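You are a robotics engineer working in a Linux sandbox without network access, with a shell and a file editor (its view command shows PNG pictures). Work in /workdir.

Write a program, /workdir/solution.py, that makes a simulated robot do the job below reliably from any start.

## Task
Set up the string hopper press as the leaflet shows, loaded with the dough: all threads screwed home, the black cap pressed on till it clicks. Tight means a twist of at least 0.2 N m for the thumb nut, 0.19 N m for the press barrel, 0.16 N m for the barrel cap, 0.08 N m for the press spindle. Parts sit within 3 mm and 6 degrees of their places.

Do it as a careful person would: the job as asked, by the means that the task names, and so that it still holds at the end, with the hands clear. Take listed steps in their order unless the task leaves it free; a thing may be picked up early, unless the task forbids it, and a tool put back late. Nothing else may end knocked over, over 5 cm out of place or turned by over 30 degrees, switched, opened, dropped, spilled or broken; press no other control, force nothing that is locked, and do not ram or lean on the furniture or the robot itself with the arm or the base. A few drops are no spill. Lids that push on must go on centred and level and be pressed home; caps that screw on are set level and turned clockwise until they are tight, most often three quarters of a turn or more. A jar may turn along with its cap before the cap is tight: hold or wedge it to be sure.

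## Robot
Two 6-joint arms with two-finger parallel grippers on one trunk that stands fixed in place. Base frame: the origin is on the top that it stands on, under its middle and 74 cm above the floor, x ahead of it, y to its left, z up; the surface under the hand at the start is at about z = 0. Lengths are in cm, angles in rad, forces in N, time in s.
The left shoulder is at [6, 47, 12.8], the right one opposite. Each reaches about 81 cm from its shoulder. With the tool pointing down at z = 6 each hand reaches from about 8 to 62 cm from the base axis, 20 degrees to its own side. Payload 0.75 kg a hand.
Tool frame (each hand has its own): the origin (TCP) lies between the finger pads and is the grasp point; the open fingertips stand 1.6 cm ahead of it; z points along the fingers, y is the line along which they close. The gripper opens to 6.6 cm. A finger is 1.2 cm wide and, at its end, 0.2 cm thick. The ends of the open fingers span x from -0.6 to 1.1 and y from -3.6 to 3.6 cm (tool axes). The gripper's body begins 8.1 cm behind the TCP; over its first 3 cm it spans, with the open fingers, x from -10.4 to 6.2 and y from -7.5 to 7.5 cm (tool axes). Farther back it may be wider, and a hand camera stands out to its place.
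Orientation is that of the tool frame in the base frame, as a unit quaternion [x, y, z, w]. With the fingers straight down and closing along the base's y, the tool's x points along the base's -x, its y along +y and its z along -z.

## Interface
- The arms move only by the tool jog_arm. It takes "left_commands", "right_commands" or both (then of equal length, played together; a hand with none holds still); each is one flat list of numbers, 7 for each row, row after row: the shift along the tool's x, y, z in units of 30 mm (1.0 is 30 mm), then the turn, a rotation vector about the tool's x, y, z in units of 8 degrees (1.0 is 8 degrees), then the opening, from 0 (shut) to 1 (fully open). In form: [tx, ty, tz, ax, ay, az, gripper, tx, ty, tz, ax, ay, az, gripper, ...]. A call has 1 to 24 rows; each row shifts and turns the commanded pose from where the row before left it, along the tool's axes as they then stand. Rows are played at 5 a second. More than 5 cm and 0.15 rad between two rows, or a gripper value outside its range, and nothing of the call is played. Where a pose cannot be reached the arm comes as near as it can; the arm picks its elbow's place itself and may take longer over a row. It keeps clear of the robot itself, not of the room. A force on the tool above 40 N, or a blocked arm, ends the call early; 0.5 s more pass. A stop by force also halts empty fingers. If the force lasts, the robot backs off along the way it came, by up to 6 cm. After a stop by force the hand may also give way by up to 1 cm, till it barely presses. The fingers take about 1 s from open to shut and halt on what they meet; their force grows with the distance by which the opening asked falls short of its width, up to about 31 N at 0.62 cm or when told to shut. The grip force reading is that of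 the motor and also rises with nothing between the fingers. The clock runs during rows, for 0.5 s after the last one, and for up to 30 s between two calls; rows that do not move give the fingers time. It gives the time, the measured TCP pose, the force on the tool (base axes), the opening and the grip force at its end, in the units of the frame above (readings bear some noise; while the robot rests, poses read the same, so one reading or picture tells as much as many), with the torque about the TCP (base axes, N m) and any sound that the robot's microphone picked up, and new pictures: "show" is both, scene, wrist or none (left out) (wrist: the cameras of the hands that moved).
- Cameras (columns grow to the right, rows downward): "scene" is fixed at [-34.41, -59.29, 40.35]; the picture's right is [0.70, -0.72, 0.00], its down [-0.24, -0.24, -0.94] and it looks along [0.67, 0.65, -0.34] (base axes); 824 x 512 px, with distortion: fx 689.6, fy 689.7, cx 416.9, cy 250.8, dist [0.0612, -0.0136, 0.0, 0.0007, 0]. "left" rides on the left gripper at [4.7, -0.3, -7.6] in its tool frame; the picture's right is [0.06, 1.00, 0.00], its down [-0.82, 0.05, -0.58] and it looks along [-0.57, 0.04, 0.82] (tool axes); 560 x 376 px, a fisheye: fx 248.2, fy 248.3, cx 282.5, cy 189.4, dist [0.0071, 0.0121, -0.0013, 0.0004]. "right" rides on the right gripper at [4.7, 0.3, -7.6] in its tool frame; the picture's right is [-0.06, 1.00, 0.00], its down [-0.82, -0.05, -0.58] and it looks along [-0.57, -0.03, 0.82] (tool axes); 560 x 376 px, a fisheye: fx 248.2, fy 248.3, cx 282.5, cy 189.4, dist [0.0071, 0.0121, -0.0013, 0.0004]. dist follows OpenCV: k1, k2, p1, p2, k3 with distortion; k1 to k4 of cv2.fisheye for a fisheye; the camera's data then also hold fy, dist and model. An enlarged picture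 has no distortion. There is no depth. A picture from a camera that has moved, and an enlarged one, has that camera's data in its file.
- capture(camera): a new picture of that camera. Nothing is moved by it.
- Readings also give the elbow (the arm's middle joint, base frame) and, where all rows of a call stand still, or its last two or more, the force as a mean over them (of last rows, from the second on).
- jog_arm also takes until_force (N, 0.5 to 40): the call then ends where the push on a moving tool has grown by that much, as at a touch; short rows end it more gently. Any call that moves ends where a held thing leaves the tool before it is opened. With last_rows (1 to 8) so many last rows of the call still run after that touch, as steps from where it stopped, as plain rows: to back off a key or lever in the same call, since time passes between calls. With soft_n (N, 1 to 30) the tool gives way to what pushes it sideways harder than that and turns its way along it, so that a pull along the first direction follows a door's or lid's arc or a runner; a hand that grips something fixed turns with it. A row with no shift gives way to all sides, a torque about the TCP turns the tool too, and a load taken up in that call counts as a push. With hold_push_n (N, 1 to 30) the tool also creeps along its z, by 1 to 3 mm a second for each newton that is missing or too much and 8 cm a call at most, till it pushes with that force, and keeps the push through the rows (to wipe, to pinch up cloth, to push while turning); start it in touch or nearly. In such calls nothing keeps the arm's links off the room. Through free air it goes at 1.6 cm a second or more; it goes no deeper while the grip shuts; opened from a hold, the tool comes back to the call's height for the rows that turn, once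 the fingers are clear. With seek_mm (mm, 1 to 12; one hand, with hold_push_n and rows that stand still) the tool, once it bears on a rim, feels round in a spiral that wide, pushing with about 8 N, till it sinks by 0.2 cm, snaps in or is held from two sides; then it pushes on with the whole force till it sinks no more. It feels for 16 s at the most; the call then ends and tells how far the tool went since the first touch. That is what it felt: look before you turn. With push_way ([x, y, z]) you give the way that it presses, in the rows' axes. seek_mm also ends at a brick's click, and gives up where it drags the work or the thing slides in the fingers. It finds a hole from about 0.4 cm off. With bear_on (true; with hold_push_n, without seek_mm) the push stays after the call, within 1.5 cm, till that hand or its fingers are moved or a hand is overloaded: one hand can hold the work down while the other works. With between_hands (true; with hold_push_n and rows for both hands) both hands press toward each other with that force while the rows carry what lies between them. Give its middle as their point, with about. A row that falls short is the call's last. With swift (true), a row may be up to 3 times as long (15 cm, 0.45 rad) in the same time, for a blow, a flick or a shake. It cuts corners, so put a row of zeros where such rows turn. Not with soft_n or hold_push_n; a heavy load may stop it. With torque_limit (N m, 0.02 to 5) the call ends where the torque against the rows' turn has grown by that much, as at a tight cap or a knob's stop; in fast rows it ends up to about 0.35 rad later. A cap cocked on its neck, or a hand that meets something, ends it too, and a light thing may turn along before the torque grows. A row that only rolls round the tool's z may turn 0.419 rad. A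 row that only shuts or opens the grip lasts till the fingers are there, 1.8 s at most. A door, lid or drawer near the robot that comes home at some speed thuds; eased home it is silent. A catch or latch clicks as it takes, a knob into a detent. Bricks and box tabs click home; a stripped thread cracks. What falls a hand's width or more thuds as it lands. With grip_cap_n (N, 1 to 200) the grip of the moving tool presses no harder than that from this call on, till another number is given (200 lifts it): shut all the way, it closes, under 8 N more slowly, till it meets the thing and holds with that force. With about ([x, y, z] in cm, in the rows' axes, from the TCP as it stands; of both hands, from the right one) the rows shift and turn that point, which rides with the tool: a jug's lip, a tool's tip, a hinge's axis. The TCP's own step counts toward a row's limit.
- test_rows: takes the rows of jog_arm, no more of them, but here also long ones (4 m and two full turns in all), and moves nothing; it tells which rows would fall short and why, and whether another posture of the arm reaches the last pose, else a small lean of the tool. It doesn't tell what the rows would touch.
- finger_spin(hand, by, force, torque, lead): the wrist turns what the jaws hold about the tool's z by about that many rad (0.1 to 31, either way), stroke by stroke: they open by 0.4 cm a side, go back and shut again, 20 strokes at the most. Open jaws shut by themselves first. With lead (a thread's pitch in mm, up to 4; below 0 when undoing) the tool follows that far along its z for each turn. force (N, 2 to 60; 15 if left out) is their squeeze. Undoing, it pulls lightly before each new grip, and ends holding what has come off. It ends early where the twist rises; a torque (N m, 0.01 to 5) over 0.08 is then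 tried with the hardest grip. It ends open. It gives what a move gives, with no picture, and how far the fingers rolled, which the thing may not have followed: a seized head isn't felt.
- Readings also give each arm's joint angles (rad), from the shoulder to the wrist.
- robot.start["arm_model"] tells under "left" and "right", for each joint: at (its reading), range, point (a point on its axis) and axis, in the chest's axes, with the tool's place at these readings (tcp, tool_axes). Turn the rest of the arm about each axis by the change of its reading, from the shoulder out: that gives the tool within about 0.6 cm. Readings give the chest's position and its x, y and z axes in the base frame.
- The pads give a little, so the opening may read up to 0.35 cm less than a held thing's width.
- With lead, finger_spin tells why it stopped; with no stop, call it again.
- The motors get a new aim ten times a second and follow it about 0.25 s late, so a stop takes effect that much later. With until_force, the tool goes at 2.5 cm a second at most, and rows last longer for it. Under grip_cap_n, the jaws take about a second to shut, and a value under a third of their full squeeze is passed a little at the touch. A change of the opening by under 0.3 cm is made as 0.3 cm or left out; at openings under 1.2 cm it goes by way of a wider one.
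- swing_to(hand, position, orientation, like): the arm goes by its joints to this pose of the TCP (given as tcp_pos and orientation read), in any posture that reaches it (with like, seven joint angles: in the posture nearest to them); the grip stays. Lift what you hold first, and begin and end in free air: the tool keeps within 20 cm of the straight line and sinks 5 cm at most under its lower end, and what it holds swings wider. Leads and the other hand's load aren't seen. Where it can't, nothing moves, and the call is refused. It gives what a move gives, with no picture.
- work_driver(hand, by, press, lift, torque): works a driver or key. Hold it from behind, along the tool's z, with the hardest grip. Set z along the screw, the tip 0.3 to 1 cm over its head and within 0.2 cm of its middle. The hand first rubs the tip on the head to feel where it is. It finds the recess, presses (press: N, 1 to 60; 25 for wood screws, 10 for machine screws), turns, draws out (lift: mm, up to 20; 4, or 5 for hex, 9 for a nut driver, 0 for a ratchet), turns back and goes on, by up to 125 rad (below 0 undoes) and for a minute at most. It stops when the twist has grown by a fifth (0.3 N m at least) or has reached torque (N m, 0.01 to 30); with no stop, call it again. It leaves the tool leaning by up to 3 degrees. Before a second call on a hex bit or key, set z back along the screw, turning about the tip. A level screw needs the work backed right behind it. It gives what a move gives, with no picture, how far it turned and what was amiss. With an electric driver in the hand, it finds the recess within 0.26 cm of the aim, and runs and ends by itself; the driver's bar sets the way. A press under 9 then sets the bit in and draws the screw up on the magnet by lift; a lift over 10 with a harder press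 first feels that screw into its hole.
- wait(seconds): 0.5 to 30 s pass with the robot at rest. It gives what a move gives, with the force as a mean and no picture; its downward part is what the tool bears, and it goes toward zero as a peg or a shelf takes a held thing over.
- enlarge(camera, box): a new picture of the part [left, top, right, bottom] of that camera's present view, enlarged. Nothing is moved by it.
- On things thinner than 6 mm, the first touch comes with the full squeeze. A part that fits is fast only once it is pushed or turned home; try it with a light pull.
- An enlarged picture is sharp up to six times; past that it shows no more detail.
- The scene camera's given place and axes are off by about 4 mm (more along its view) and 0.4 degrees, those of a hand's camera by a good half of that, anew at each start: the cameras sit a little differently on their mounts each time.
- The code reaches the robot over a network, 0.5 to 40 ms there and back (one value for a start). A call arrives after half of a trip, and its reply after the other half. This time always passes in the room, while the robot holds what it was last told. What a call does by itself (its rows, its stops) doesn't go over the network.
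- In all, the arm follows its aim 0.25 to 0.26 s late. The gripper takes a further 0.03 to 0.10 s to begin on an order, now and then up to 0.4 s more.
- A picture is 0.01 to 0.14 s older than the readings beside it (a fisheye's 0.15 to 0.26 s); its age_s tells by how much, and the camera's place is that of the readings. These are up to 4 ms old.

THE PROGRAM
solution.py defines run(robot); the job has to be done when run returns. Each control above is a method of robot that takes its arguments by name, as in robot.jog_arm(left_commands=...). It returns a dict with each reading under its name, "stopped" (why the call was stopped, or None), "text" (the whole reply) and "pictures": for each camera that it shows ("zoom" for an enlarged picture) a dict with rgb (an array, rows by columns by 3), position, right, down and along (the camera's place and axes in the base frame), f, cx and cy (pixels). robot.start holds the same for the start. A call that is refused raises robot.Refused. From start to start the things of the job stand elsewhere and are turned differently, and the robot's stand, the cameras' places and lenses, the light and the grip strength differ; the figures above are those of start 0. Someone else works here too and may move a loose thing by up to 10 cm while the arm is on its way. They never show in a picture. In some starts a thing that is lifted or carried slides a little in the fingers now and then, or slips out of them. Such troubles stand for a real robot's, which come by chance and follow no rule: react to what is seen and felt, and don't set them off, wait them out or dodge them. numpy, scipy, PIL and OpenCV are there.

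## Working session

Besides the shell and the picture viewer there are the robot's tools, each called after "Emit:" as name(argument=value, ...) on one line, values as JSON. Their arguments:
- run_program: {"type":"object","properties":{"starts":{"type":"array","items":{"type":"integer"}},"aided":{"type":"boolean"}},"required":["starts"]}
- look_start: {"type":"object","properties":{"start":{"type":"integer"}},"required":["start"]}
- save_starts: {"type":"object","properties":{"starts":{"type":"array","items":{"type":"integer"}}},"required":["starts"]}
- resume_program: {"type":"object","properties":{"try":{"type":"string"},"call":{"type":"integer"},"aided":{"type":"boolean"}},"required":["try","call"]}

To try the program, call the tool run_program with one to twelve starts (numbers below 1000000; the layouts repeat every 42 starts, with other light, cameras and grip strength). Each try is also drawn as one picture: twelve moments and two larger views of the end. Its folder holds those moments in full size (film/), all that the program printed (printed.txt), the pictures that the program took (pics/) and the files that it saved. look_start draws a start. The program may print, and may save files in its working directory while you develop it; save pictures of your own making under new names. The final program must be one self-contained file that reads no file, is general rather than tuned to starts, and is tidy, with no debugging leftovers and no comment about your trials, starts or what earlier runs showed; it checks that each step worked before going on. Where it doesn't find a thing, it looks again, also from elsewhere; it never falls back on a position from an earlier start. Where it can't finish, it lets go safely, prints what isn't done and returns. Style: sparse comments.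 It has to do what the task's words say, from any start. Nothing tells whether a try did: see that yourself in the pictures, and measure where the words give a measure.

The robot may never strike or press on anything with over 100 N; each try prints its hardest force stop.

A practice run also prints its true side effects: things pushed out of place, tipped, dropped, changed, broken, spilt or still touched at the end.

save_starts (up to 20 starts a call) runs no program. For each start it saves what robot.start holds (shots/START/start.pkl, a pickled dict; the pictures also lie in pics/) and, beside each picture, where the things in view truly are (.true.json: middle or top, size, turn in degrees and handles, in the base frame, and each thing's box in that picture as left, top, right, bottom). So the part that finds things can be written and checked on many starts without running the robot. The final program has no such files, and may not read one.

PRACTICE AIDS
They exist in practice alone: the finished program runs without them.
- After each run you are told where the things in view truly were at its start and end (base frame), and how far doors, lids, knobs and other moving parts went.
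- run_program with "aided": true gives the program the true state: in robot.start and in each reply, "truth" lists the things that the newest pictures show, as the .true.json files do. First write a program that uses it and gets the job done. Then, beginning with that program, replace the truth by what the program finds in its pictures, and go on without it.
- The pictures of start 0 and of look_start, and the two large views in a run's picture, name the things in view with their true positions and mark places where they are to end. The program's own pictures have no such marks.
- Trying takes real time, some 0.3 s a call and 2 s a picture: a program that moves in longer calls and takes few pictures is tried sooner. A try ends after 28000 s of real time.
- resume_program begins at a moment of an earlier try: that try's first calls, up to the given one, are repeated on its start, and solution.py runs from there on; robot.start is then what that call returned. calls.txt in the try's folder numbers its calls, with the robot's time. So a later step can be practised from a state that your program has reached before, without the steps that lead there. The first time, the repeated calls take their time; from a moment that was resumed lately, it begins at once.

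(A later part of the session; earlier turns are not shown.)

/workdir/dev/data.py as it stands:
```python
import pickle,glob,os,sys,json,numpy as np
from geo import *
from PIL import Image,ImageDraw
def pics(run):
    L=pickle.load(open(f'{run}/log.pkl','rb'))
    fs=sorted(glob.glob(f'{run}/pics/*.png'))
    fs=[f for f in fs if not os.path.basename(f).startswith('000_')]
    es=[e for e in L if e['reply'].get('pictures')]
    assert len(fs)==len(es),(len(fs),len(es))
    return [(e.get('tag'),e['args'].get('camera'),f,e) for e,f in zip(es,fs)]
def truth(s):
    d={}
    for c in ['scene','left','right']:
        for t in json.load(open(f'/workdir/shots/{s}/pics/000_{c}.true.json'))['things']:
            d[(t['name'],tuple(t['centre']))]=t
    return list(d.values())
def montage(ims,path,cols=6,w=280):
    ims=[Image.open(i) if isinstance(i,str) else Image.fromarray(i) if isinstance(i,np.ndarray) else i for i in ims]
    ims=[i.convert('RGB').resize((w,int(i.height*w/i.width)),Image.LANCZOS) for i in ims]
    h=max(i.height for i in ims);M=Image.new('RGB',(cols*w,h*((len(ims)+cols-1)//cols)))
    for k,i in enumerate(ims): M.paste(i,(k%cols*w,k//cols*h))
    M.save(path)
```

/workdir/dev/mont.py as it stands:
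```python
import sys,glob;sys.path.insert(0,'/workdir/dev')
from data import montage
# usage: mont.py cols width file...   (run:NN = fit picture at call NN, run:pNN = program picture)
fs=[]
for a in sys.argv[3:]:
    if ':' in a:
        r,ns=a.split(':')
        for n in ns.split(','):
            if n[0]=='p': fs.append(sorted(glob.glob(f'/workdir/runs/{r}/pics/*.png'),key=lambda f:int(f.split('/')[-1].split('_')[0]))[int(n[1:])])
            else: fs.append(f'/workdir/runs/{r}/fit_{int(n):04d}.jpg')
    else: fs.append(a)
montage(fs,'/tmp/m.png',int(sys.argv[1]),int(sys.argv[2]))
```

Emit:
run_program(starts=[3,13,8], aided=true)

```text
start 3: the program ran to its end; ended at 915 s after 715 calls; force stops 1, the hardest at 40 N; side effects: none; picture: runs/022_start3/film.png
truly, at the start (base frame, cm): press base middle [37.7, -4.0, 4.5], turned 10.0 degrees; steel saucer middle [29.2, 32.6, 1.9], turned -171.0 degrees; press bridge middle [46.0, 27.5, 2.6], turned -90.0 degrees; steel disc middle [20.9, -20.0, 1.5], turned 126.0 degrees; star disc middle [5.2, 28.6, 0.6], turned 129.0 degrees; ribbon disc middle [6.5, 15.7, 0.6], turned 126.0 degrees; noodle disc middle [14.1, 17.2, 0.6], turned 107.0 degrees; dough roll middle [38.8, -36.7, 3.3], turned -3.0 degrees; press piston middle [22.3, -45.8, 2.1], turned -145.0 degrees; hand wheel middle [35.6, -22.3, 1.7], turned 67.0 degrees; thumb nut middle [35.9, 23.4, 1.8], turned -55.0 degrees; thumb nut middle [37.3, 14.2, 1.8], turned 173.0 degrees; press barrel middle [45.3, -22.7, 5.2], turned 90.0 degrees; barrel cap middle [45.3, -31.5, 2.6], turned 90.0 degrees; press spindle middle [26.8, -36.8, 2.2], turned 8.0 degrees; wheel cap middle [37.5, -42.9, 1.7], turned -105.0 degrees
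truly, at the end (base frame, cm): press base middle [21.4, -6.4, 4.5], turned 9.0 degrees; steel saucer middle [29.2, 32.6, 1.9], turned -171.0 degrees; press bridge middle [20.9, -4.0, 7.7], turned -171.0 degrees; star disc middle [5.2, 28.6, 0.6], turned 129.0 degrees; ribbon disc middle [6.5, 15.7, 0.6], turned 126.0 degrees; noodle disc middle [14.1, 17.2, 0.6], turned 107.0 degrees; hand wheel middle [20.9, -4.0, 22.5], turned 13.0 degrees; thumb nut middle [35.9, 23.4, 1.8], turned -55.0 degrees; thumb nut middle [37.3, 14.2, 1.8], turned 173.0 degrees; press barrel middle [20.9, -4.0, 11.8], turned -83.0 degrees; barrel cap middle [20.9, -4.0, 16.5], turned -75.0 degrees; press spindle middle [20.9, -4.0, 20.1], turned -82.0 degrees; wheel cap middle [20.9, -4.0, 24.1], turned 103.0 degrees; barrel board middle [35.5, -31.5, 1.7], turned -90.0 degrees; bridge board middle [35.5, 24.0, 1.0], turned -90.0 degrees

start 13: the program ran to its end; ended at 938 s after 735 calls; force stops 1, the hardest at 41 N; side effects: none; picture: runs/022_start13/film.png
truly, at the start (base frame, cm): press base middle [32.8, -3.4, 4.5], turned 167.0 degrees; steel saucer middle [34.6, 35.2, 1.9], turned 0.0 degrees; press bridge middle [46.0, 27.5, 2.6], turned -90.0 degrees; steel disc middle [22.1, -37.4, 1.5], turned 100.0 degrees; star disc middle [17.0, 37.1, 0.6], turned 18.0 degrees; ribbon disc middle [24.8, 29.7, 1.5], turned -9.0 degrees; noodle disc middle [18.9, 26.2, 1.0], turned -100.0 degrees; dough roll middle [36.7, -36.7, 3.3], turned 98.0 degrees; press piston middle [42.4, -46.3, 1.9], turned -127.0 degrees; hand wheel middle [26.7, -24.3, 1.7], turned -46.0 degrees; thumb nut middle [33.5, 21.5, 1.8], turned 90.0 degrees; thumb nut middle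 [35.3, 17.1, 1.8], turned -172.0 degrees; press barrel middle [45.3, -22.7, 5.2], turned 90.0 degrees; barrel cap middle [51.8, -40.0, 2.3], turned -175.0 degrees; press spindle middle [35.9, -28.9, 2.2], turned -149.0 degrees; wheel cap middle [26.1, -44.6, 1.7], turned 62.0 degrees
truly, at the end (base frame, cm): press base middle [17.7, -1.6, 4.5], turned -174.0 degrees; steel saucer middle [34.6, 35.2, 1.9], turned 0.0 degrees; press bridge middle [17.8, -4.1, 7.7], turned -174.0 degrees; star disc middle [17.0, 37.1, 0.6], turned 18.0 degrees; ribbon disc middle [24.8, 29.7, 1.5], turned -9.0 degrees; noodle disc middle [18.9, 26.2, 1.0], turned -100.0 degrees; dough roll middle [12.4, -17.9, 1.6], turned 167.0 degrees; hand wheel middle [17.8, -4.1, 22.5], turned -34.0 degrees; thumb nut middle [33.5, 21.5, 1.8], turned 90.0 degrees; thumb nut middle [35.3, 17.1, 1.8], turned -172.0 degrees; press barrel middle [17.8, -4.1, 11.8], turned 75.0 degrees; barrel cap middle [17.8, -4.1, 16.5], turned 1.0 degrees; press spindle middle [17.8, -4.1, 20.1], turned -122.0 degrees; wheel cap middle [17.9, -4.1, 24.3], turned -93.0 degrees; barrel board middle [35.5, -31.5, 1.7], turned -90.0 degrees; bridge board middle [35.5, 24.0, 1.0], turned -90.0 degrees

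start 8: the program ran to its end; ended at 561 s after 424 calls; force stops 3, the hardest at 50 N; side effects: none; picture: runs/022_start8/film.png
truly, at the start (base frame, cm): press base middle [33.7, 6.1, 4.5], turned -90.0 degrees; steel saucer middle [34.5, 42.0, 1.9], turned -90.0 degrees; press bridge middle [46.0, 37.5, 2.6], turned -90.0 degrees; steel disc middle [19.6, -24.4, 1.2], turned -107.0 degrees; star disc middle [13.8, 34.2, 0.6], turned 85.0 degrees; ribbon disc middle [15.9, 25.2, 0.6], turned 68.0 degrees; noodle disc middle [28.9, 21.9, 1.5], turned -163.0 degrees; dough roll middle [33.9, -22.7, 3.3], turned -105.0 degrees; press piston middle [24.5, -36.3, 1.9], turned 34.0 degrees; hand wheel middle [36.4, -13.6, 1.7], turned 171.0 degrees; thumb nut middle [37.4, 32.0, 1.8], turned -152.0 degrees; thumb nut middle [40.3, 18.5, 1.4], turned 1.0 degrees; press barrel middle [45.3, -12.7, 5.2], turned 90.0 degrees; barrel cap middle [45.2, -23.6, 2.6], turned 128.0 degrees; press spindle middle [13.3, -19.0, 1.3], turned 28.0 degrees; wheel cap middle [33.2, -32.1, 1.7], turned 93.0 degrees
truly, at the end (base frame, cm): press base middle [18.0, 4.9, 4.5], turned -83.0 degrees; steel saucer middle [34.5, 42.0, 1.9], turned -90.0 degrees; press bridge middle [20.4, 5.2, 7.7], turned -82.0 degrees; star disc middle [13.8, 34.2, 0.6], turned 85.0 degrees; ribbon disc middle [15.9, 25.2, 0.6], turned 68.0 degrees; noodle disc middle [28.9, 21.9, 1.5], turned -163.0 degrees; press piston middle [24.7, -36.4, 1.9], turned 33.0 degrees; hand wheel middle [26.8, -16.3, 1.7], turned 172.0 degrees; thumb nut middle [37.4, 32.0, 1.8], turned -152.0 degrees; thumb nut middle [40.3, 18.5, 1.4], turned 1.0 degrees; press barrel middle [20.4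, 5.2, 11.8], turned 134.0 degrees; barrel cap middle [45.2, -23.6, 2.6], turned 128.0 degrees; press spindle middle [13.3, -19.0, 1.3], turned 28.0 degrees; wheel cap middle [33.2, -32.1, 1.7], turned 93.0 degrees; bridge board middle [35.5, 34.0, 1.0], turned -90.0 degrees; barrel board middle [35.5, -21.5, 1.7], turned -90.0 degrees
crash
```

```bash
cd /workdir; sed -n '/===== dough/,$p' runs/022_start3/log.txt | grep -vE "SAVED|station|centred|regrip" | sed -e 's/xyz//; s/lead [-0-9.]* //; s/  */ /g' | cut -c1-150 | head -170
```

```text
 248 #172 ===== dough
 252 #177 dough r score 0.64 n 192 moved [-0.06 0.13 0.33] [-0.2 -0.2 -0. ]
 261 #184 grip r off [ 0.08 -0.02 0.21] [0.3 0.6 0. ] gap 2.75 sq 6.0 F [-2.36 -0.78 -0.86]
 264 #187 held dough r score 0.29 n 134 moved [ 0.04 -0.24 0.07] [ 0.5 1.6 -1. ]
 269 #191 mate r score 0.79 n 334 moved [0. 0.01 0.08] [-0. 0. -0.]
 269 #192 held dough r score 0.33 n 148 moved [ 0.02 -0.02 0.13] [-0.7 -1.1 -0.1]
 276 #197 sink r off [ 0.03 -0.04 -0.2 ] [ 0. 0.3 -0.2] gap 2.72 sq 4.4 F [0.6 2. 5.8] 0.05
 277 #198 sunk True [21.13 -3.37 12.03] q5 0.063 T -0.00 gap 2.72 sq 4 [0. 5. 1.]
 281 #203 check dough r score 0.84 n 201 moved [-0.11 0.04 0.26] [ 0.8 -0.5 0. ]
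 281 #203 truth dough [20.9, -4.0, 10.6] local [-0.34 2.75 10.63] yaw 51.0 tilt 0 [8.2, 13.0]
 281 #203 seat [-0.1 2.97 8.3 ]
 285 #204 ===== barrel
 290 #209 barrel r score 0.71 n 586 moved [0.07 0.12 0.19] [-0.1 -0.3 -0. ]
 302 #220 grip r off [ 0.06 -0.02 -0.01] [0.4 0.2 0. ] gap 4.73 sq 31.1 F [-2.56 -1.53 -0.47]
 304 #223 held barrel r score 0.73 n 503 moved [ 0.01 0.01 -0.01] [-0. -0.1 -0.1]
 312 #228 mate r score 0.64 n 433 moved [-0.04 -0.01 0.01] [0.1 0. 0.1]
 312 #229 held barrel r score 0.69 n 558 moved [-0. -0. 0.] [ 0. -0. 0.]
 336 #250 sink r off [0.01 0.01 0.2 ] [ 0.2 -0.3 0.1] gap 4.69 sq 30.4 F [ 2.2 11.2 1.3] 0.05
 338 #251 sink r off [0.04 0.07 0.21] [ 0.5 -0.4 0.1] gap 4.69 sq 29.2 F [ 0.2 1.7 13. ] 0.3
 340 #252 sink r off [0.03 0.01 0.18] [ 0.9 -0.1 -0.1] gap 4.69 sq 29.5 F [ 2.4 6.1 -3.1] 0.3
 344 #253 sink r off [0.01 0.06 0.17] [ 0.6 -0.4 0.1] gap 4.69 sq 29.3 F [2. 9.7 1.6] 0.4
 345 #254 sunk False [21.09 -3.88 16.25] q5 -2.564 T 0.04 gap 4.69 sq 29 [2. 7. 0.]
 350 #256 stroke False [21.24 -3.87 16.19] q5 0.133 T 0.06 gap 4.69 sq 29 [ 0. -1. 4.]
 355 #258 stroke False [21.16 -3.81 15.98] q5 2.843 T 0.01 gap 4.69 sq 30 [0. 1. 7.]
 355 #258 height 0.4016799719309745 [21.16 -3.81 15.98] q5 2.843 T 0.01 gap 4.69 sq 30 [0. 1. 7.]
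 370 #270 stroke False [21.21 -3.77 16.01] q5 -0.009 T 0.09 gap 4.76 sq 31 [-0. -2. 4.]
 373 #272 stroke False [21.15 -3.75 15.83] q5 2.840 T 0.06 gap 4.76 sq 31 [0. 1. 7.]
 373 #272 height 0.25736965150389324 [21.15 -3.75 15.83] q5 2.840 T 0.06 gap 4.76 sq 31 [0. 1. 7.]
 388 #283 stroke False [21.21 -3.82 15.86] q5 -0.007 T 0.05 gap 4.69 sq 31 [ 0. -5. 0.]
 393 #285 stroke False [21.17 -3.79 15.7 ] q5 2.841 T 0.07 gap 4.69 sq 31 [-1. -2. 3.]
 393 #285 height 0.09377646655612182 [21.17 -3.79 15.7 ] q5 2.841 T 0.07 gap 4.69 sq 31 [-1. -2. 3.]
 409 #299 !! jog_arm stopped in row 8 (right hand): the torque grew by the amount asked; the commanded pose is now the measured one ['stopped in row 8
 409 #299 stroke True [21.17 -3.75 15.71] q5 -1.155 T -0.22 gap 4.76 sq 31 [2. 6. 6.]
 410 #300 tighten 1 [21.16 -3.76 15.72] q5 -1.157 T 0.03 gap 4.76 sq 30 [-1. -4. -0.]
 410 #301 tighten 2 [21.16 -3.76 15.71] q5 -1.140 T 0.24 gap 4.76 sq 31 [0. 3. 3.]
 411 #302 tighten 3 [21.16 -3.76 15.71] q5 -1.119 T 0.22 gap 4.76 sq 31 [1. 2. 2.]
 412 #303 tighten 4 [21.17 -3.75 15.71] q5 -1.094 T 0.25 gap 4.76 sq 31 [1. 2. 2.]
 413 #304 tighten 5 [21.17 -3.75 15.71] q5 -1.072 T 0.30 gap 4.76 sq 32 [0. 1. 2.]
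 413 #305 tighten 6 [21.17 -3.75 15.71] q5 -1.047 T 0.30 gap 4.76 sq 31 [1. 1. 2.]
 414 #306 tighten 7 [21.17 -3.76 15.71] q5 -1.026 T 0.31 gap 4.76 sq 30 [2. 1. 2.]
 415 #307 tighten 8 [21.17 -3.77 15.71] q5 -0.997 T 0.37 gap 4.76 sq 31 [ 1. -3. -1.]
 416 #308 tighten 9 [21.17 -3.77 15.71] q5 -0.977 T 0.38 gap 4.76 sq 31 [ 1. 0. -0.]
 416 #309 tighten 10 [21.17 -3.77 15.71] q5 -0.951 T 0.38 gap 4.76 sq 31 [ 0. -1. 0.]
 417 #310 tighten 11 [21.17 -3.77 15.71] q5 -0.925 T 0.41 gap 4.76 sq 32 [-0. -2. 0.]
 418 #311 tighten 12 [21.17 -3.77 15.71] q5 -0.897 T 0.34 gap 4.76 sq 31 [1. 1. 1.]
 418 #312 height 0.0511991298766894 [21.17 -3.77 15.72] q5 -0.897 T -0.12 gap 4.76 sq 31 [-1. -3. -0.]
 424 #319 check barrel r score 0.59 n 573 moved [-0.02 -0.01 0.07] [-0. -0.4 0. ]
 424 #319 truth barrel [21.0, -4.0, 11.8] local [-0.29 2.71 11.87] yaw -76.0 tilt 0 [7.5, 16.0]
 424 #319 seat [-0.07 2.9 7.6 ]
 428 #320 ===== piston
 432 #324 piston r score 0.80 n 224 moved [-0.1 0.27 0.25] [-0.5 -1. 1.1]
 440 #329 piston r score 0.58 n 321 moved [-0.01 -0.04 0.04] [ 0.1 -0.1 -0. ]
 447 #335 grip r off [ 0. -0.12 0.02] [-0.1 -0. -0.4] gap 1.29 sq 31.1 F [-0.11 1.67 -0.95]
 449 #338 held piston r score 0.78 n 229 moved [-0.03 0.01 -0.02] [ 0.8 -0.2 0. ]
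 455 #342 mate r score 0.78 n 341 moved [0.03 0.02 0.03] [-0. -0.2 -0. ]
 455 #343 held piston r score 0.78 n 210 moved [0. 0. 0.] [0. 0.1 0. ]
 465 #350 sink r off [-0.02 -0.04 -0.29] [-0.3 0.4 -0.1] gap 1.29 sq 30.9 F [1.1 3. 4.8] 0.05
 466 #351 sunk True [21.63 -3.75 16.08] q5 1.342 T 0.02 gap 1.29 sq 31 [2. 2. 1.]
 470 #356 check piston r score 0.68 n 208 moved [-0.07 0.03 0.45] [ 0.2 -0.1 0. ]
 470 #356 truth piston [21.0, -4.0, 14.4] local [-0.3 2.72 14.49] yaw -141.0 tilt 0 [13.0, 15.8]
 470 #356 seat [-0.02 2.96 13.1 ]
 475 #357 ===== cap
 479 #362 cap r score 0.74 n 450 moved [-0. 0.09 0.21] [-0.1 -0.1 0. ]
 485 #367 grip r off [-0.01 0.03 -0.06] [ 0.2 0.2 -0.1] gap 2.45 sq 31.3 F [ 0.5 0.64 -0.09]
 487 #370 held cap r score 0.72 n 336 moved [-0.06 0. -0.04] [ 0.3 -0.1 -0. ]
 495 #375 mate r score 0.68 n 559 moved [0.04 0.04 0.14] [-0.3 -0. -0. ]
 495 #376 held cap r score 0.62 n 433 moved [-0.01 0. 0.29] [-0.4 1.2 0. ]
 503 #382 sink r off [-0.11 -0.03 0.08] [0.5 0.1 0.4] gap 2.45 sq 31.1 F [ 1. 6.3 16. ] 0.05
 504 #383 sunk True [21.18 -3.73 19.15] q5 -2.583 T -0.00 gap 2.45 sq 31 [2. 6. 5.]
 509 #385 stroke False [21.18 -3.74 19.08] q5 0.117 T 0.03 gap 2.45 sq 31 [ 1. 0. -2.]
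 513 #387 stroke False [21.2 -3.79 19.02] q5 2.836 T 0.03 gap 2.45 sq 31 [2. 5. 5.]
 513 #387 height 0.43418362312902836 [21.2 -3.79 19.02] q5 2.836 T 0.03 gap 2.45 sq 31 [2. 5. 5.]
 526 #398 stroke False [21.24 -3.89 18.65] q5 -0.014 T 0.05 gap 2.45 sq 31 [4. 9. 8.]
 531 #400 stroke False [21.15 -3.94 18.51] q5 2.834 T 0.08 gap 2.45 sq 31 [2. 4. 6.]
 531 #400 height 0.2082845795646069 [21.15 -3.94 18.51] q5 2.834 T 0.08 gap 2.45 sq 31 [2. 4. 6.]
 545 #412 stroke False [21.2 -3.9 18.62] q5 -0.017 T 0.05 gap 2.45 sq 31 [-1. -5. -0.]
 549 #414 stroke False [21.18 -3.89 18.49] q5 2.833 T 0.04 gap 2.45 sq 31 [-0. 2. 2.]
 549 #414 height 0.06491680955825885 [21.18 -3.89 18.49] q5 2.833 T 0.04 gap 2.45 sq 31 [-0. 2. 2.]
 568 #433 !! jog_arm stopped in row 9 (right hand): the torque grew by the amount asked; the commanded pose is now the measured one ['stopped in row 9
 568 #433 stroke True [21.15 -3.85 18.39] q5 -0.873 T -0.25 gap 2.45 sq 31 [0. 1. 1.]
 569 #434 tighten 1 [21.15 -3.85 18.39] q5 -0.881 T 0.06 gap 2.45 sq 31 [2. 6. 5.]
 570 #435 tighten 2 [21.15 -3.85 18.39] q5 -0.871 T 0.26 gap 2.45 sq 31 [2. 3. 1.]
 571 #436 tighten 3 [21.15 -3.85 18.39] q5 -0.846 T 0.28 gap 2.45 sq 31 [ 1. -1. -0.]
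 571 #437 tighten 4 [21.16 -3.85 18.39] q5 -0.824 T 0.29 gap 2.45 sq 31 [ 1. -0. 0.]
 572 #438 tighten 5 [21.16 -3.83 18.42] q5 -0.799 T 0.32 gap 2.45 sq 31 [2. 5. 4.]
 573 #439 tighten 6 [21.16 -3.83 18.42] q5 -0.773 T 0.29 gap 2.45 sq 31 [2. 4. 1.]
 574 #440 tighten 7 [21.16 -3.83 18.42] q5 -0.754 T 0.34 gap 2.45 sq 31 [1. 2. 1.]
 574 #441 tighten 8 [21.16 -3.83 18.42] q5 -0.726 T 0.34 gap 2.45 sq 31 [1. 3. 0.]
 575 #442 tighten 9 [21.16 -3.83 18.42] q5 -0.698 T 0.34 gap 2.45 sq 31 [1. 3. 1.]
 576 #443 tighten 10 [21.16 -3.83 18.42] q5 -0.677 T 0.34 gap 2.45 sq 31 [1. 2. 1.]
 576 #444 tighten 11 [21.16 -3.83 18.42] q5 -0.649 T 0.32 gap 2.45 sq 31 [1. 3. 0.]
 577 #445 tighten 12 [21.16 -3.83 18.4 ] q5 -0.632 T 0.43 gap 2.45 sq 31 [2. 6. 4.]
 578 #446 height 0.08968357786717185 [21.16 -3.83 18.42] q5 -0.635 T -0.04 gap 2.45 sq 31 [-1. -4. -0.]
 583 #453 check cap r score 0.66 n 437 moved [-0.11 -0.09 -0.23] [0.4 0.2 0. ]
 583 #453 truth cap [20.9, -4.1, 16.5] local [-0.34 2.6 16.6 ] yaw -70.0 tilt 0 [14.8, 18.1]
 583 #453 seat [-0.07 2.86 14.92]
 588 #454 ===== spindle
 591 #458 spindle r score 0.51 n 223 moved [0.75 0.09 0.4 ] [ -1.8 -21.9 -7.2]
 599 #463 spindle r score 0.41 n 236 moved [-0.03 0.12 -0.18] [ -6.2 -29.9 5.2]
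 601 #464 !! jog_arm None ["right hand out of reach, approached as far as the arm can: row 4 (row 4: the arm would meet the robot's body; short by 0.6
 601 #464 TROUBLE the right arm was stopped: out of reach
 608 #472 refound {'name': 'press spindle', 'centre': [26.8, -36.8, 2.2], 'size': [2.8, 2.8, 8.3], 'yaw': 8.0, 'tilt': 80, 'foot_top_z': [-0.3, 4.8]}
 612 #475 spindle r score 0.50 n 224 moved [0.73 0.07 0.39] [ -1.8 -20.5 -7.5]
 622 #482 spindle r score 0.67 n 279 moved [ 0.01 -0.03 -0.08] [10. 50. -8.9]
 629 #486 !! jog_arm stopped in row 2 (right hand): the force on the tool passed its limit at 40 N (the readings are from after the stop); the command
 629 #486 TROUBLE the right arm was stopped: stopped in row 2 (right hand): the force on the tool passed its limit at 40 N (the readings are from afte
 642 #494 refound {'name': 'press spindle', 'centre': [26.1, -36.6, 2.2], 'size': [2.8, 2.8, 8.3], 'yaw': 101.0, 'tilt': 80, 'foot_top_z': [0.0, 4.4]}
 645 #497 spindle r score 0.53 n 233 moved [ 1.14 -0.06 0.35] [ -0.2 -2.4 -16.2]
 655 #504 spindle r score 0.50 n 244 moved [-0.04 -0.02 -0.01] [ 3.2 10.7 -1.9]
 661 #509 grip r off [-0.05 -0.05 0.04] [-0.3 -0.2 0.4] gap 2.65 sq 30.7 F [-0.49 0.1 -0.59]
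 664 #512 held spindle r score 0.50 n 217 moved [-0.01 0.01 -0.02] [ 1.3 -0.2 -0.5]
 671 #517 mate r score 0.59 n 296 moved [ 0.04 -0.02 -0.05] [-0.2 -0.1 0. ]
 671 #518 held spindle r score 0.38 n 179 moved [0.03 0.03 0.03] [-1.1 0.8 0.2]
 685 #531 sink r off [-0.11 0.11 0.4 ] [ 0.8 -0.2 -0. ] gap 2.65 sq 31.2 F [-0.7 0. 9.4] 0.05
 687 #532 sink r off [-0.1 0.16 0.4 ] [ 1.1 -0.3 0.2] gap 2.65 sq 31.3 F [ 0.3 0.3 11.7] 0.3
 690 #533 sink r off [-0.09 -0.01 0.36] [ 0.9 -0.3 0. ] gap 2.65 sq 31.0 F [3.8 6.5 5.4] 0.3
 694 #534 sink r off [-0.09 0.02 0.37] [ 1. -0.2 0.3] gap 2.65 sq 31.0 F [4.4 7.6 4.8] 0.4
 695 #535 sunk False [21.02 -4.83 23.37] q5 2.588 T 0.05 gap 2.65 sq 31 [2. 3. 1.]
 699 #540 check spindle r score 0.53 n 246 moved [-0.09 -0.04 -0.2 ] [-0.3 -0.2 -0.5]
 699 #540 truth spindle [20.9, -4.0, 22.1] local [-0.3 2.81 22.16] yaw -80.0 tilt 0 [17.9, 26.2]
 699 #540 seat [-0.05 2.82 17.95]
 722 #555 stroke False [21.1 -3.69 23.75] q5 -0.012 T 0.05 gap 2.65 sq 31 [ -0. -1. -12.]
 726 #557 stroke False [21.09 -3.71 23.57] q5 2.838 T 0.07 gap 2.65 sq 31 [ 1. 4. -4.]
 726 #557 height 2.1922157095895702 [21.09 -3.71 23.57] q5 2.838 T 0.07 gap 2.65 sq 31 [ 1. 4. -4.]
 742 #571 stroke False [21.03 -3.76 23.44] q5 -0.014 T 0.05 gap 2.65 sq 31 [ 1. 2. -5.]
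 745 #573 stroke False [21.06 -3.77 23.26] q5 2.838 T 0.07 gap 2.65 sq 31 [ 1. 3. -3.]
 745 #573 height 1.8185766081741246 [21.06 -3.77 23.26] q5 2.838 T 0.07 gap 2.65 sq 31 [ 1. 3. -3.]
 763 #590 stroke False [21.05 -3.82 23.1 ] q5 -0.007 T 0.04 gap 2.65 sq 31 [ 3. 8. -4.]
 767 #592 stroke False [21.07 -3.91 22.92] q5 2.838 T 0.06 gap 2.65 sq 31 [ 6. 11. 4.]
 767 #592 height 1.471841572047106 [21.07 -3.91 22.92] q5 2.838 T 0.06 gap 2.65 sq 31 [ 6. 11. 4.]
 779 #603 stroke False [21.12 -3.77 22.69] q5 -0.016 T 0.05 gap 2.65 sq 31 [ 7. 14. 4.]
 784 #605 stroke False [21.08 -3.79 22.52] q5 2.841 T 0.06 gap 2.65 sq 31 [ 4. 9. -0.]
 784 #605 height 1.011439962199825 [21.08 -3.79 22.52] q5 2.841 T 0.06 gap 2.65 sq 31 [ 4. 9. -0.]
 797 #617 stroke False [21.1 -3.9 22.23] q5 -0.010 T 0.03 gap 2.65 sq 31 [ 3. 6. -5.]
 801 #619 stroke False [21.08 -3.97 22.07] q5 2.843 T 0.03 gap 2.65 sq 31 [ 0. -0. -11.]
 801 #619 height 0.729355270863012 [21.08 -3.97 22.07] q5 2.843 T 0.03 gap 2.65 sq 31 [ 0. -0. -11.]
 814 #630 !! jog_arm stopped in row 10 (right hand): the torque grew by the amount asked; the commanded pose is now the measured one ['stops so far: 1
 814 #630 stroke True [21.08 -3.79 22.05] q5 -0.124 T -0.15 gap 2.69 sq 30 [-1. -3. -0.]
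 815 #631 tighten 1 [21.07 -3.81 22.02] q5 -0.124 T 0.06 gap 2.69 sq 31 [1. 4. 4.]
 816 #632 tighten 2 [21.07 -3.81 22.02] q5 -0.103 T 0.19 gap 2.69 sq 31 [2. 4. 3.]
 816 #633 tighten 3 [21.07 -3.81 22.02] q5 -0.082 T 0.19 gap 2.69 sq 31 [2. 4. 3.]
 817 #634 tighten 4 [21.07 -3.81 22.02] q5 -0.056 T 0.19 gap 2.69 sq 31 [2. 5. 3.]
 818 #635 tighten 5 [21.07 -3.81 22.02] q5 -0.040 T 0.32 gap 2.69 sq 31 [0. 2. 2.]
 818 #636 height 0.49451540028403507 [21.06 -3.84 22.03] q5 -0.044 T -0.14 gap 2.69 sq 31 [-2. -8. -4.]
 824 #643 check spindle r score 0.35 n 214 moved [-0.18 0.05 -0.16] [-0.3 1. 3.8]
 824 #643 truth spindle [20.9, -4.0, 20.1] local [-0.27 2.58 20.22] yaw -82.0 tilt 0 [15.9, 24.2]
 824 #643 seat [-0.1 2.88 15.95]
 829 #644 ===== wheel
 834 #649 wheel r score 0.75 n 507 moved [0.05 0.09 0.13] [-0.1 -0. -0.4]
 839 #653 grip r off [-0.1 -0.01 0.06] [-0.1 0.3 0.3] gap 2.52 sq 31.2 F [ 0.72 0.81 -0.41]
 841 #656 held wheel r score 0.82 n 339 moved [-0.1 0.01 -0.01] [0.1 0.1 0.1]
 846 #660 mate r score 0.34 n 170 moved [0.03 0.01 0.07] [ 0. 0. -0.1]
 846 #661 held wheel r score 0.78 n 398 moved [ 0. -0. 0.] [ 0.1 -0.2 -0.1]
 854 #667 sink r off [-0.03 -0.01 -0.02] [ 0.1 0. -0. ] gap 2.52 sq 30.7 F [3.1 9.7 2.7] 0.05
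 855 #668 sunk True [21.22 -3.79 24.08] q5 1.805 T -0.01 gap 2.52 sq 31 [-1. -5. -5.]
 859 #673 check wheel r score 0.70 n 601 moved [-0.04 -0.01 -0.07] [ 0.1 -0.7 -0.5]
 859 #673 truth wheel [20.9, -4.0, 22.5] local [-0.29 2.64 22.58] yaw 13.0 tilt 0 [21.7, 23.3]
 859 #673 seat [-0.04 2.92 21.72]
 864 #674 ===== black cap
 868 #679 black cap r score 0.76 n 179 moved [-0.09 0.19 0.34] [ 0. -0.1 0. ]
 876 #686 grip r off [-0.05 -0.02 0.05] [-0.2 0.5 0.1] gap 1.90 sq 18.1 F [-0.68 -0.19 -0.34]
 879 #689 held black cap r score 0.91 n 123 moved [-0.03 0. 0.01] [ 0.2 -0.3 0. ]
 887 #694 mate r score 0.37 n 131 moved [-0.07 -0.08 -0.05] [-0.2 0. 0.1]
 887 #695 held black cap r score 0.84 n 163 moved [-0.01 0. -0. ] [ 0. -0. -0.]
 898 #705 sink r off [ 0.08 -0.02 0.29] [ 0.5 -0.3 -0.1] gap 1.90 sq 18.6 F [ 3.5 13. 7.3] 0.05
 900 #706 !! jog_arm None ['heard: snap', 'stops so far: 1, the hardest at 40 N']
 900 #706 sink r off [0.03 0.07 0.15] [ 0.8 -0.1 -0.1] gap 1.90 sq 18.1 F [ 0.7 1.5 12.2] 0.3
 903 #707 sink r off [ 0.07 -0.19 0.15] [ 0.5 -0.3 0.1] gap 1.90 sq 18.5 F [1.1 5.6 0.5] 0.3
 904 #708 sunk False [20.88 -4.09 25.23] q5 -2.648 T -0.03 gap 1.90 sq 18 [-2. -6. -9.]
 908 #713 check black cap r score 0.76 n 219 moved [ 0.06 0.04 -0.01] [ 0.1 -0.2 0. ]
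```

View /workdir/runs/022_start3/film.png

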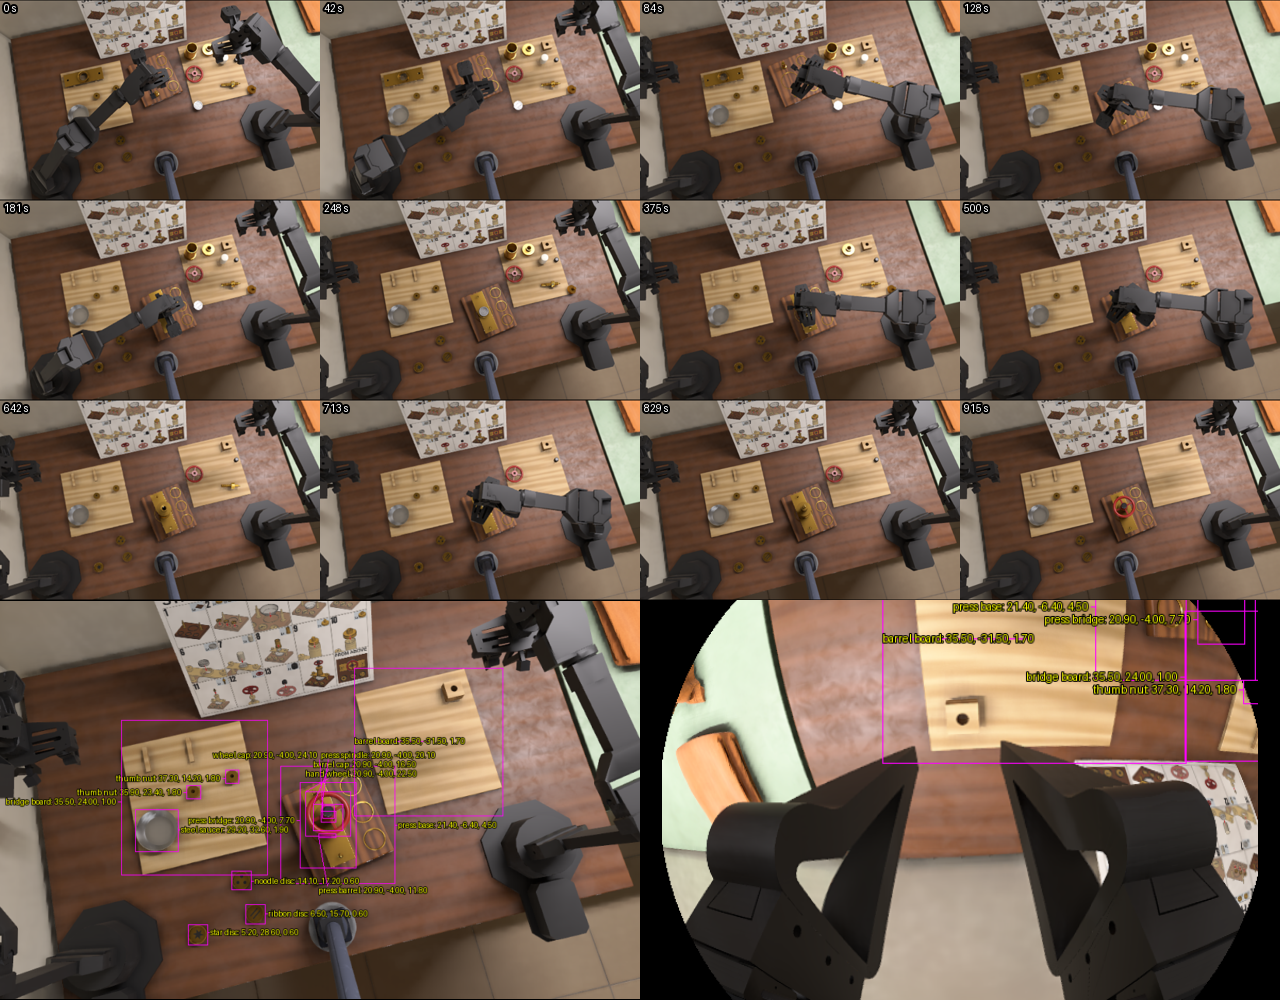

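```bash
cd /workdir && F='s/xyz//; s/lead [-0-9.]* //; s/  */ /g'; echo "--13"; sed -n '/===== dough/,/===== barrel/p' runs/022_start13/log.txt | grep -vE "SAVED|station|centred|regrip" | sed -e "$F" | cut -c1-170 | head -24;  sed -n '/===== barrel/,$p' runs/022_start13/log.txt | grep -E "TROUBLE|!!.*(snap|force|reach)|=====|sunk|seat|height" | sed -e "$F" | cut -c1-110; tail -9 runs/022_start13/log.txt | sed -e "$F" | cut -c1-150; echo "--8"; sed -n '/===== piston/,$p' runs/022_start8/log.txt | grep -vE "SAVED|station|centred|regrip" | sed -e "$F" | cut -c1-170 | head -24
```

```text
--13
 249 #171 ===== dough
 257 #177 dough r score 0.88 n 188 moved [0.08 0.29 0. ] [-0.3 0.2 0. ]
 263 #181 grip r off [0.04 0.1 0.09] [-0.1 -0.2 -0.3] gap 2.76 sq 0.4 F [ 2.28 0.36 -0.26]
 266 #184 held dough r score 0.32 n 131 moved [-0.01 -0.24 -0.02] [ 0.5 2.1 -0.9]
 271 #188 mate r score 0.70 n 317 moved [0.01 0.01 0.07] [-0.1 0. 0. ]
 271 #189 held dough r score 0.40 n 107 moved [-0.61 0.2 1.34] [ 2.2 7.8 -2.6]
 283 #198 sink r off [ 0.05 0.24 -0.17] [ 0.1 0.1 -0.2] gap 2.76 sq 4.3 F [0.7 1.3 5.2] 0.05
 283 #199 sunk True [18.91 -3.22 13.18] q5 -1.977 T 0.00 gap 2.76 sq 4 [-3. -7. -3.]
 284 #200 !! jog_arm None ['heard: thud']
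 287 #204 check dough r score 0.27 n 167 moved [ 0.3 -0.4 -0.2] [-1.3 -0.4 -0. ]
 287 #204 truth dough [12.4, -17.9, 1.6] local [ 7.23 16.27 1.25] yaw 167.0 tilt 89 [-0.8, 4.1]
 287 #204 seat [-0.27 3.32 7.9 ]
 294 #206 ===== barrel
 294 #206 ===== barrel
 350 #247 sunk True [17.99 -3.78 16.26] q5 -2.478 T 0.01 gap 4.68 sq 29 [1. 6. 2.]
 358 #251 height 0.4509625199521885 [18.07 -3.83 16.06] q5 2.836 T 0.08 gap 4.68 sq 29 [ 1. 1. 11.]
 380 #267 height 0.35954187908060753 [18.07 -3.68 15.98] q5 2.838 T 0.05 gap 4.78 sq 30 [0. 1. 8.]
 400 #282 height 0.1741364697093175 [18.06 -3.79 15.99] q5 2.836 T 0.09 gap 4.68 sq 30 [-1. -3. 6.]
 423 #307 height 0.04104890796131677 [18.06 -3.81 15.73] q5 -0.649 T -0.13 gap 4.68 sq 27 [-1. -3. -1.]
 428 #314 seat [-0.02 3.04 7.55]
 433 #315 ===== piston
 472 #349 sunk True [17.88 -3.47 16.48] q5 -0.901 T -0.01 gap 1.32 sq 30 [-2. -7. -4.]
 476 #354 seat [-0.2 3.01 12.86]
 481 #355 ===== cap
 526 #386 sunk True [18.15 -3.66 19.14] q5 -2.482 T 0.00 gap 2.54 sq 30 [-2. -5. -6.]
 533 #390 height 0.5178787294281904 [18.11 -3.69 19.11] q5 2.834 T 0.06 gap 2.54 sq 30 [-0. -1. -2.]
 555 #408 height 0.38573969012962017 [18.13 -3.94 19.11] q5 2.838 T 0.08 gap 2.54 sq 31 [-1. -2. 0.]
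 576 #424 height 0.12787107169864065 [18.11 -3.78 18.72] q5 2.838 T 0.05 gap 2.54 sq 30 [0. 2. 1.]
 601 #446 height 0.02504728427312486 [18.12 -3.8 18.69] q5 2.836 T 0.03 gap 2.54 sq 30 [ 0. -1. -0.]
 630 #479 height -0.04822111042210153 [18.12 -3.88 18.77] q5 -0.960 T 0.01 gap 2.54 sq 29 [-1. -3. -0.]
 636 #486 seat [ 0.02 3.08 14.85]
 641 #487 ===== spindle
 661 #503 !! jog_arm stopped in row 2 (right hand): the force on the tool passed its limit at 41 N (the readin
 661 #503 TROUBLE the right arm was stopped: stopped in row 2 (right hand): the force on the tool passed its l
 713 #546 sunk True [18.45 -3.88 23.84] q5 -1.745 T -0.10 gap 2.64 sq 30 [ 2. 2. -1.]
 717 #551 seat [-0.09 3.22 18.04]
 748 #572 height 1.8478334434549701 [18.12 -3.96 23.69] q5 2.838 T 0.07 gap 2.69 sq 30 [ 4. 10. 2.]
 764 #585 height 1.4435757831411387 [18.05 -4.08 23.29] q5 2.831 T 0.01 gap 2.69 sq 30 [ 0. 2. -4.]
 780 #597 height 1.1626464742626794 [18.1 -4.17 23.09] q5 2.840 T 0.03 gap 2.69 sq 30 [2. 6. 1.]
 797 #611 height 0.7612259465528801 [18.06 -4.14 22.74] q5 2.836 T 0.01 gap 2.66 sq 30 [2. 5. 0.]
 813 #624 height 0.4916750868569508 [18.05 -4.37 22.32] q5 2.838 T 0.04 gap 2.64 sq 30 [2. 9. 1.]
 835 #646 height 0.17052925076271208 [18.11 -4.15 22.02] q5 0.574 T 0.08 gap 2.64 sq 30 [-2. -6. -2.]
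 840 #653 seat [ 0.03 3.09 16.23]
 845 #654 ===== wheel
 886 #693 sunk True [18.11 -4.4 24.21] q5 2.662 T 0.03 gap 2.52 sq 30 [ 1. 2. -1.]
 890 #698 seat [ 0.01 3.18 21.7 ]
 894 #699 ===== black cap
 927 #728 sunk True [17.65 -4.24 25.52] q5 -2.304 T 0.03 gap 1.90 sq 18 [-0. -1. -2.]
 931 #733 seat [-0.02 3.25 23.52]
 916 #719 held black cap r score 0.83 n 133 moved [-0. -0. -0.01] [-0.1 0.1 -0. ]
 926 #727 sink r off [-0.02 0.03 -0.03] [ 0.2 -0.4 0.1] gap 1.90 sq 17.8 F [ 3.4 13.3 6.2] 0.05
 927 #728 sunk True [17.65 -4.24 25.52] q5 -2.304 T 0.03 gap 1.90 sq 18 [-0. -1. -2.]
 927 #728 SAVED in_black cap
 931 #732 station r score 0.53 n 391 moved [-0.09 0.08 0.01] [0.1 0.1 0.1]
 931 #733 check black cap r score 0.74 n 180 moved [ 0.02 -0.04 -0.02] [-0.3 0.1 0. ]
 931 #733 truth black cap [17.9, -4.1, 24.3] local [ 0.15 3.29 24.27] yaw -93.0 tilt 0 [23.5, 25.1]
 931 #733 seat [-0.02 3.25 23.52]
 938 #735 SAVED black cap
--8
 455 #332 ===== piston
 459 #336 piston r score 0.49 n 205 moved [ 0.42 -0.2 0.37] [-20. -13.6 -1.3]
 466 #341 piston r score 0.36 n 220 moved [ 0.04 -0.01 -0.35] [-3. 0. -0.7]
 474 #348 !! jog_arm stopped in row 2 (right hand): the force on the tool passed its limit at 40 N (the readings are from after the stop); the commanded pose is now the m
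 474 #348 TROUBLE the right arm was stopped: stopped in row 2 (right hand): the force on the tool passed its limit at 40 N (the readings are from after the stop); the com
 482 #356 refound {'name': 'press piston', 'centre': [24.6, -36.4, 1.9], 'size': [4.0, 4.0, 2.8], 'yaw': 33.0, 'tilt': 19, 'foot_top_z': [-0.3, 4.2]}
 485 #359 piston r score 0.53 n 202 moved [ 0.4 -0.19 0.37] [-21.3 -13.5 -0.9]
 495 #366 piston r score 0.28 n 207 moved [-0.05 0.02 -0.41] [-1.8 1. -0.4]
 495 #366 TROUBLE the piston is not where it was
 501 #373 refound {'name': 'press piston', 'centre': [24.6, -36.4, 1.9], 'size': [4.0, 4.0, 2.8], 'yaw': 33.0, 'tilt': 19, 'foot_top_z': [-0.3, 4.2]}
 504 #376 piston r score 0.52 n 208 moved [ 0.45 -0.2 0.39] [-21.5 -14.1 -0.5]
 514 #383 piston r score 0.36 n 219 moved [-0. 0.01 -0.43] [-3. -0.5 -0.7]
 520 #388 !! jog_arm stopped in row 2 (right hand): the force on the tool passed its limit at 44 N (the readings are from after the stop); the commanded pose is now the m
 520 #388 TROUBLE the right arm was stopped: stopped in row 2 (right hand): the force on the tool passed its limit at 44 N (the readings are from after the stop); the com
 527 #396 refound {'name': 'press piston', 'centre': [24.6, -36.4, 1.9], 'size': [4.0, 4.0, 2.8], 'yaw': 33.0, 'tilt': 18, 'foot_top_z': [-0.3, 4.1]}
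 531 #399 piston r score 0.52 n 206 moved [ 0.46 -0.24 0.35] [-21. -13.2 -1.5]
 540 #406 piston r score 0.36 n 208 moved [ 0.01 0.08 -0.46] [-0.2 0.9 -0.2]
 546 #410 !! jog_arm stopped in row 2 (right hand): the force on the tool passed its limit at 50 N (the readings are from after the stop); the commanded pose is now the m
 546 #410 TROUBLE the right arm was stopped: stopped in row 2 (right hand): the force on the tool passed its limit at 50 N (the readings are from after the stop); the com
 553 #418 refound {'name': 'press piston', 'centre': [24.7, -36.4, 1.9], 'size': [4.0, 4.0, 2.8], 'yaw': 33.0, 'tilt': 18, 'foot_top_z': [-0.3, 4.1]}
 557 #421 piston r score 0.51 n 205 moved [ 0.43 -0.28 0.35] [-21.2 -13.4 -0.6]
 561 #424 Traceback (most recent call last):
 File "solution.py", line 1844, in run
 try: f(robot)
```

```bash
cd /workdir && python dev/mont.py 4 400 022_start13:184,188,189,503 022_start8:336,341,383 022_start3:463,482,504,512 2>&1 | tail -1; ls runs/022_start13/fit_05* | head -5; sed -n '/===== spindle/,/TROUBLE/p' runs/022_start13/log.txt | cut -c1-150; python dev/mont.py 4 400 022_start13:184,188,189 022_start8:336,341,383 022_start3:463,482,504,512,517,660
```

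```text
FileNotFoundError: [Errno 2] No such file or directory: '/workdir/runs/022_start13/fit_0503.jpg'
runs/022_start13/fit_0514.jpg
runs/022_start13/fit_0521.jpg
runs/022_start13/fit_0529.jpg
runs/022_start13/fit_0533.jpg
runs/022_start13/fit_0534.jpg
  641 #487 ===== spindle
  644 #491 spindle r score 0.53 n 224 moved [-3.12 -6.28  0.18] [-113.    56.3   57.5]
  651 #496 spindle r score 0.63 n 345 moved [ 0.1   0.05 -0.03] [-40.8 -31.2  -8.4]
  661 #503   !! jog_arm stopped in row 2 (right hand): the force on the tool passed its limit at 41 N (the readings are from after the stop); the comm
  661 #503 TROUBLE the right arm was stopped: stopped in row 2 (right hand): the force on the tool passed its limit at 41 N (the readings are from aft
```

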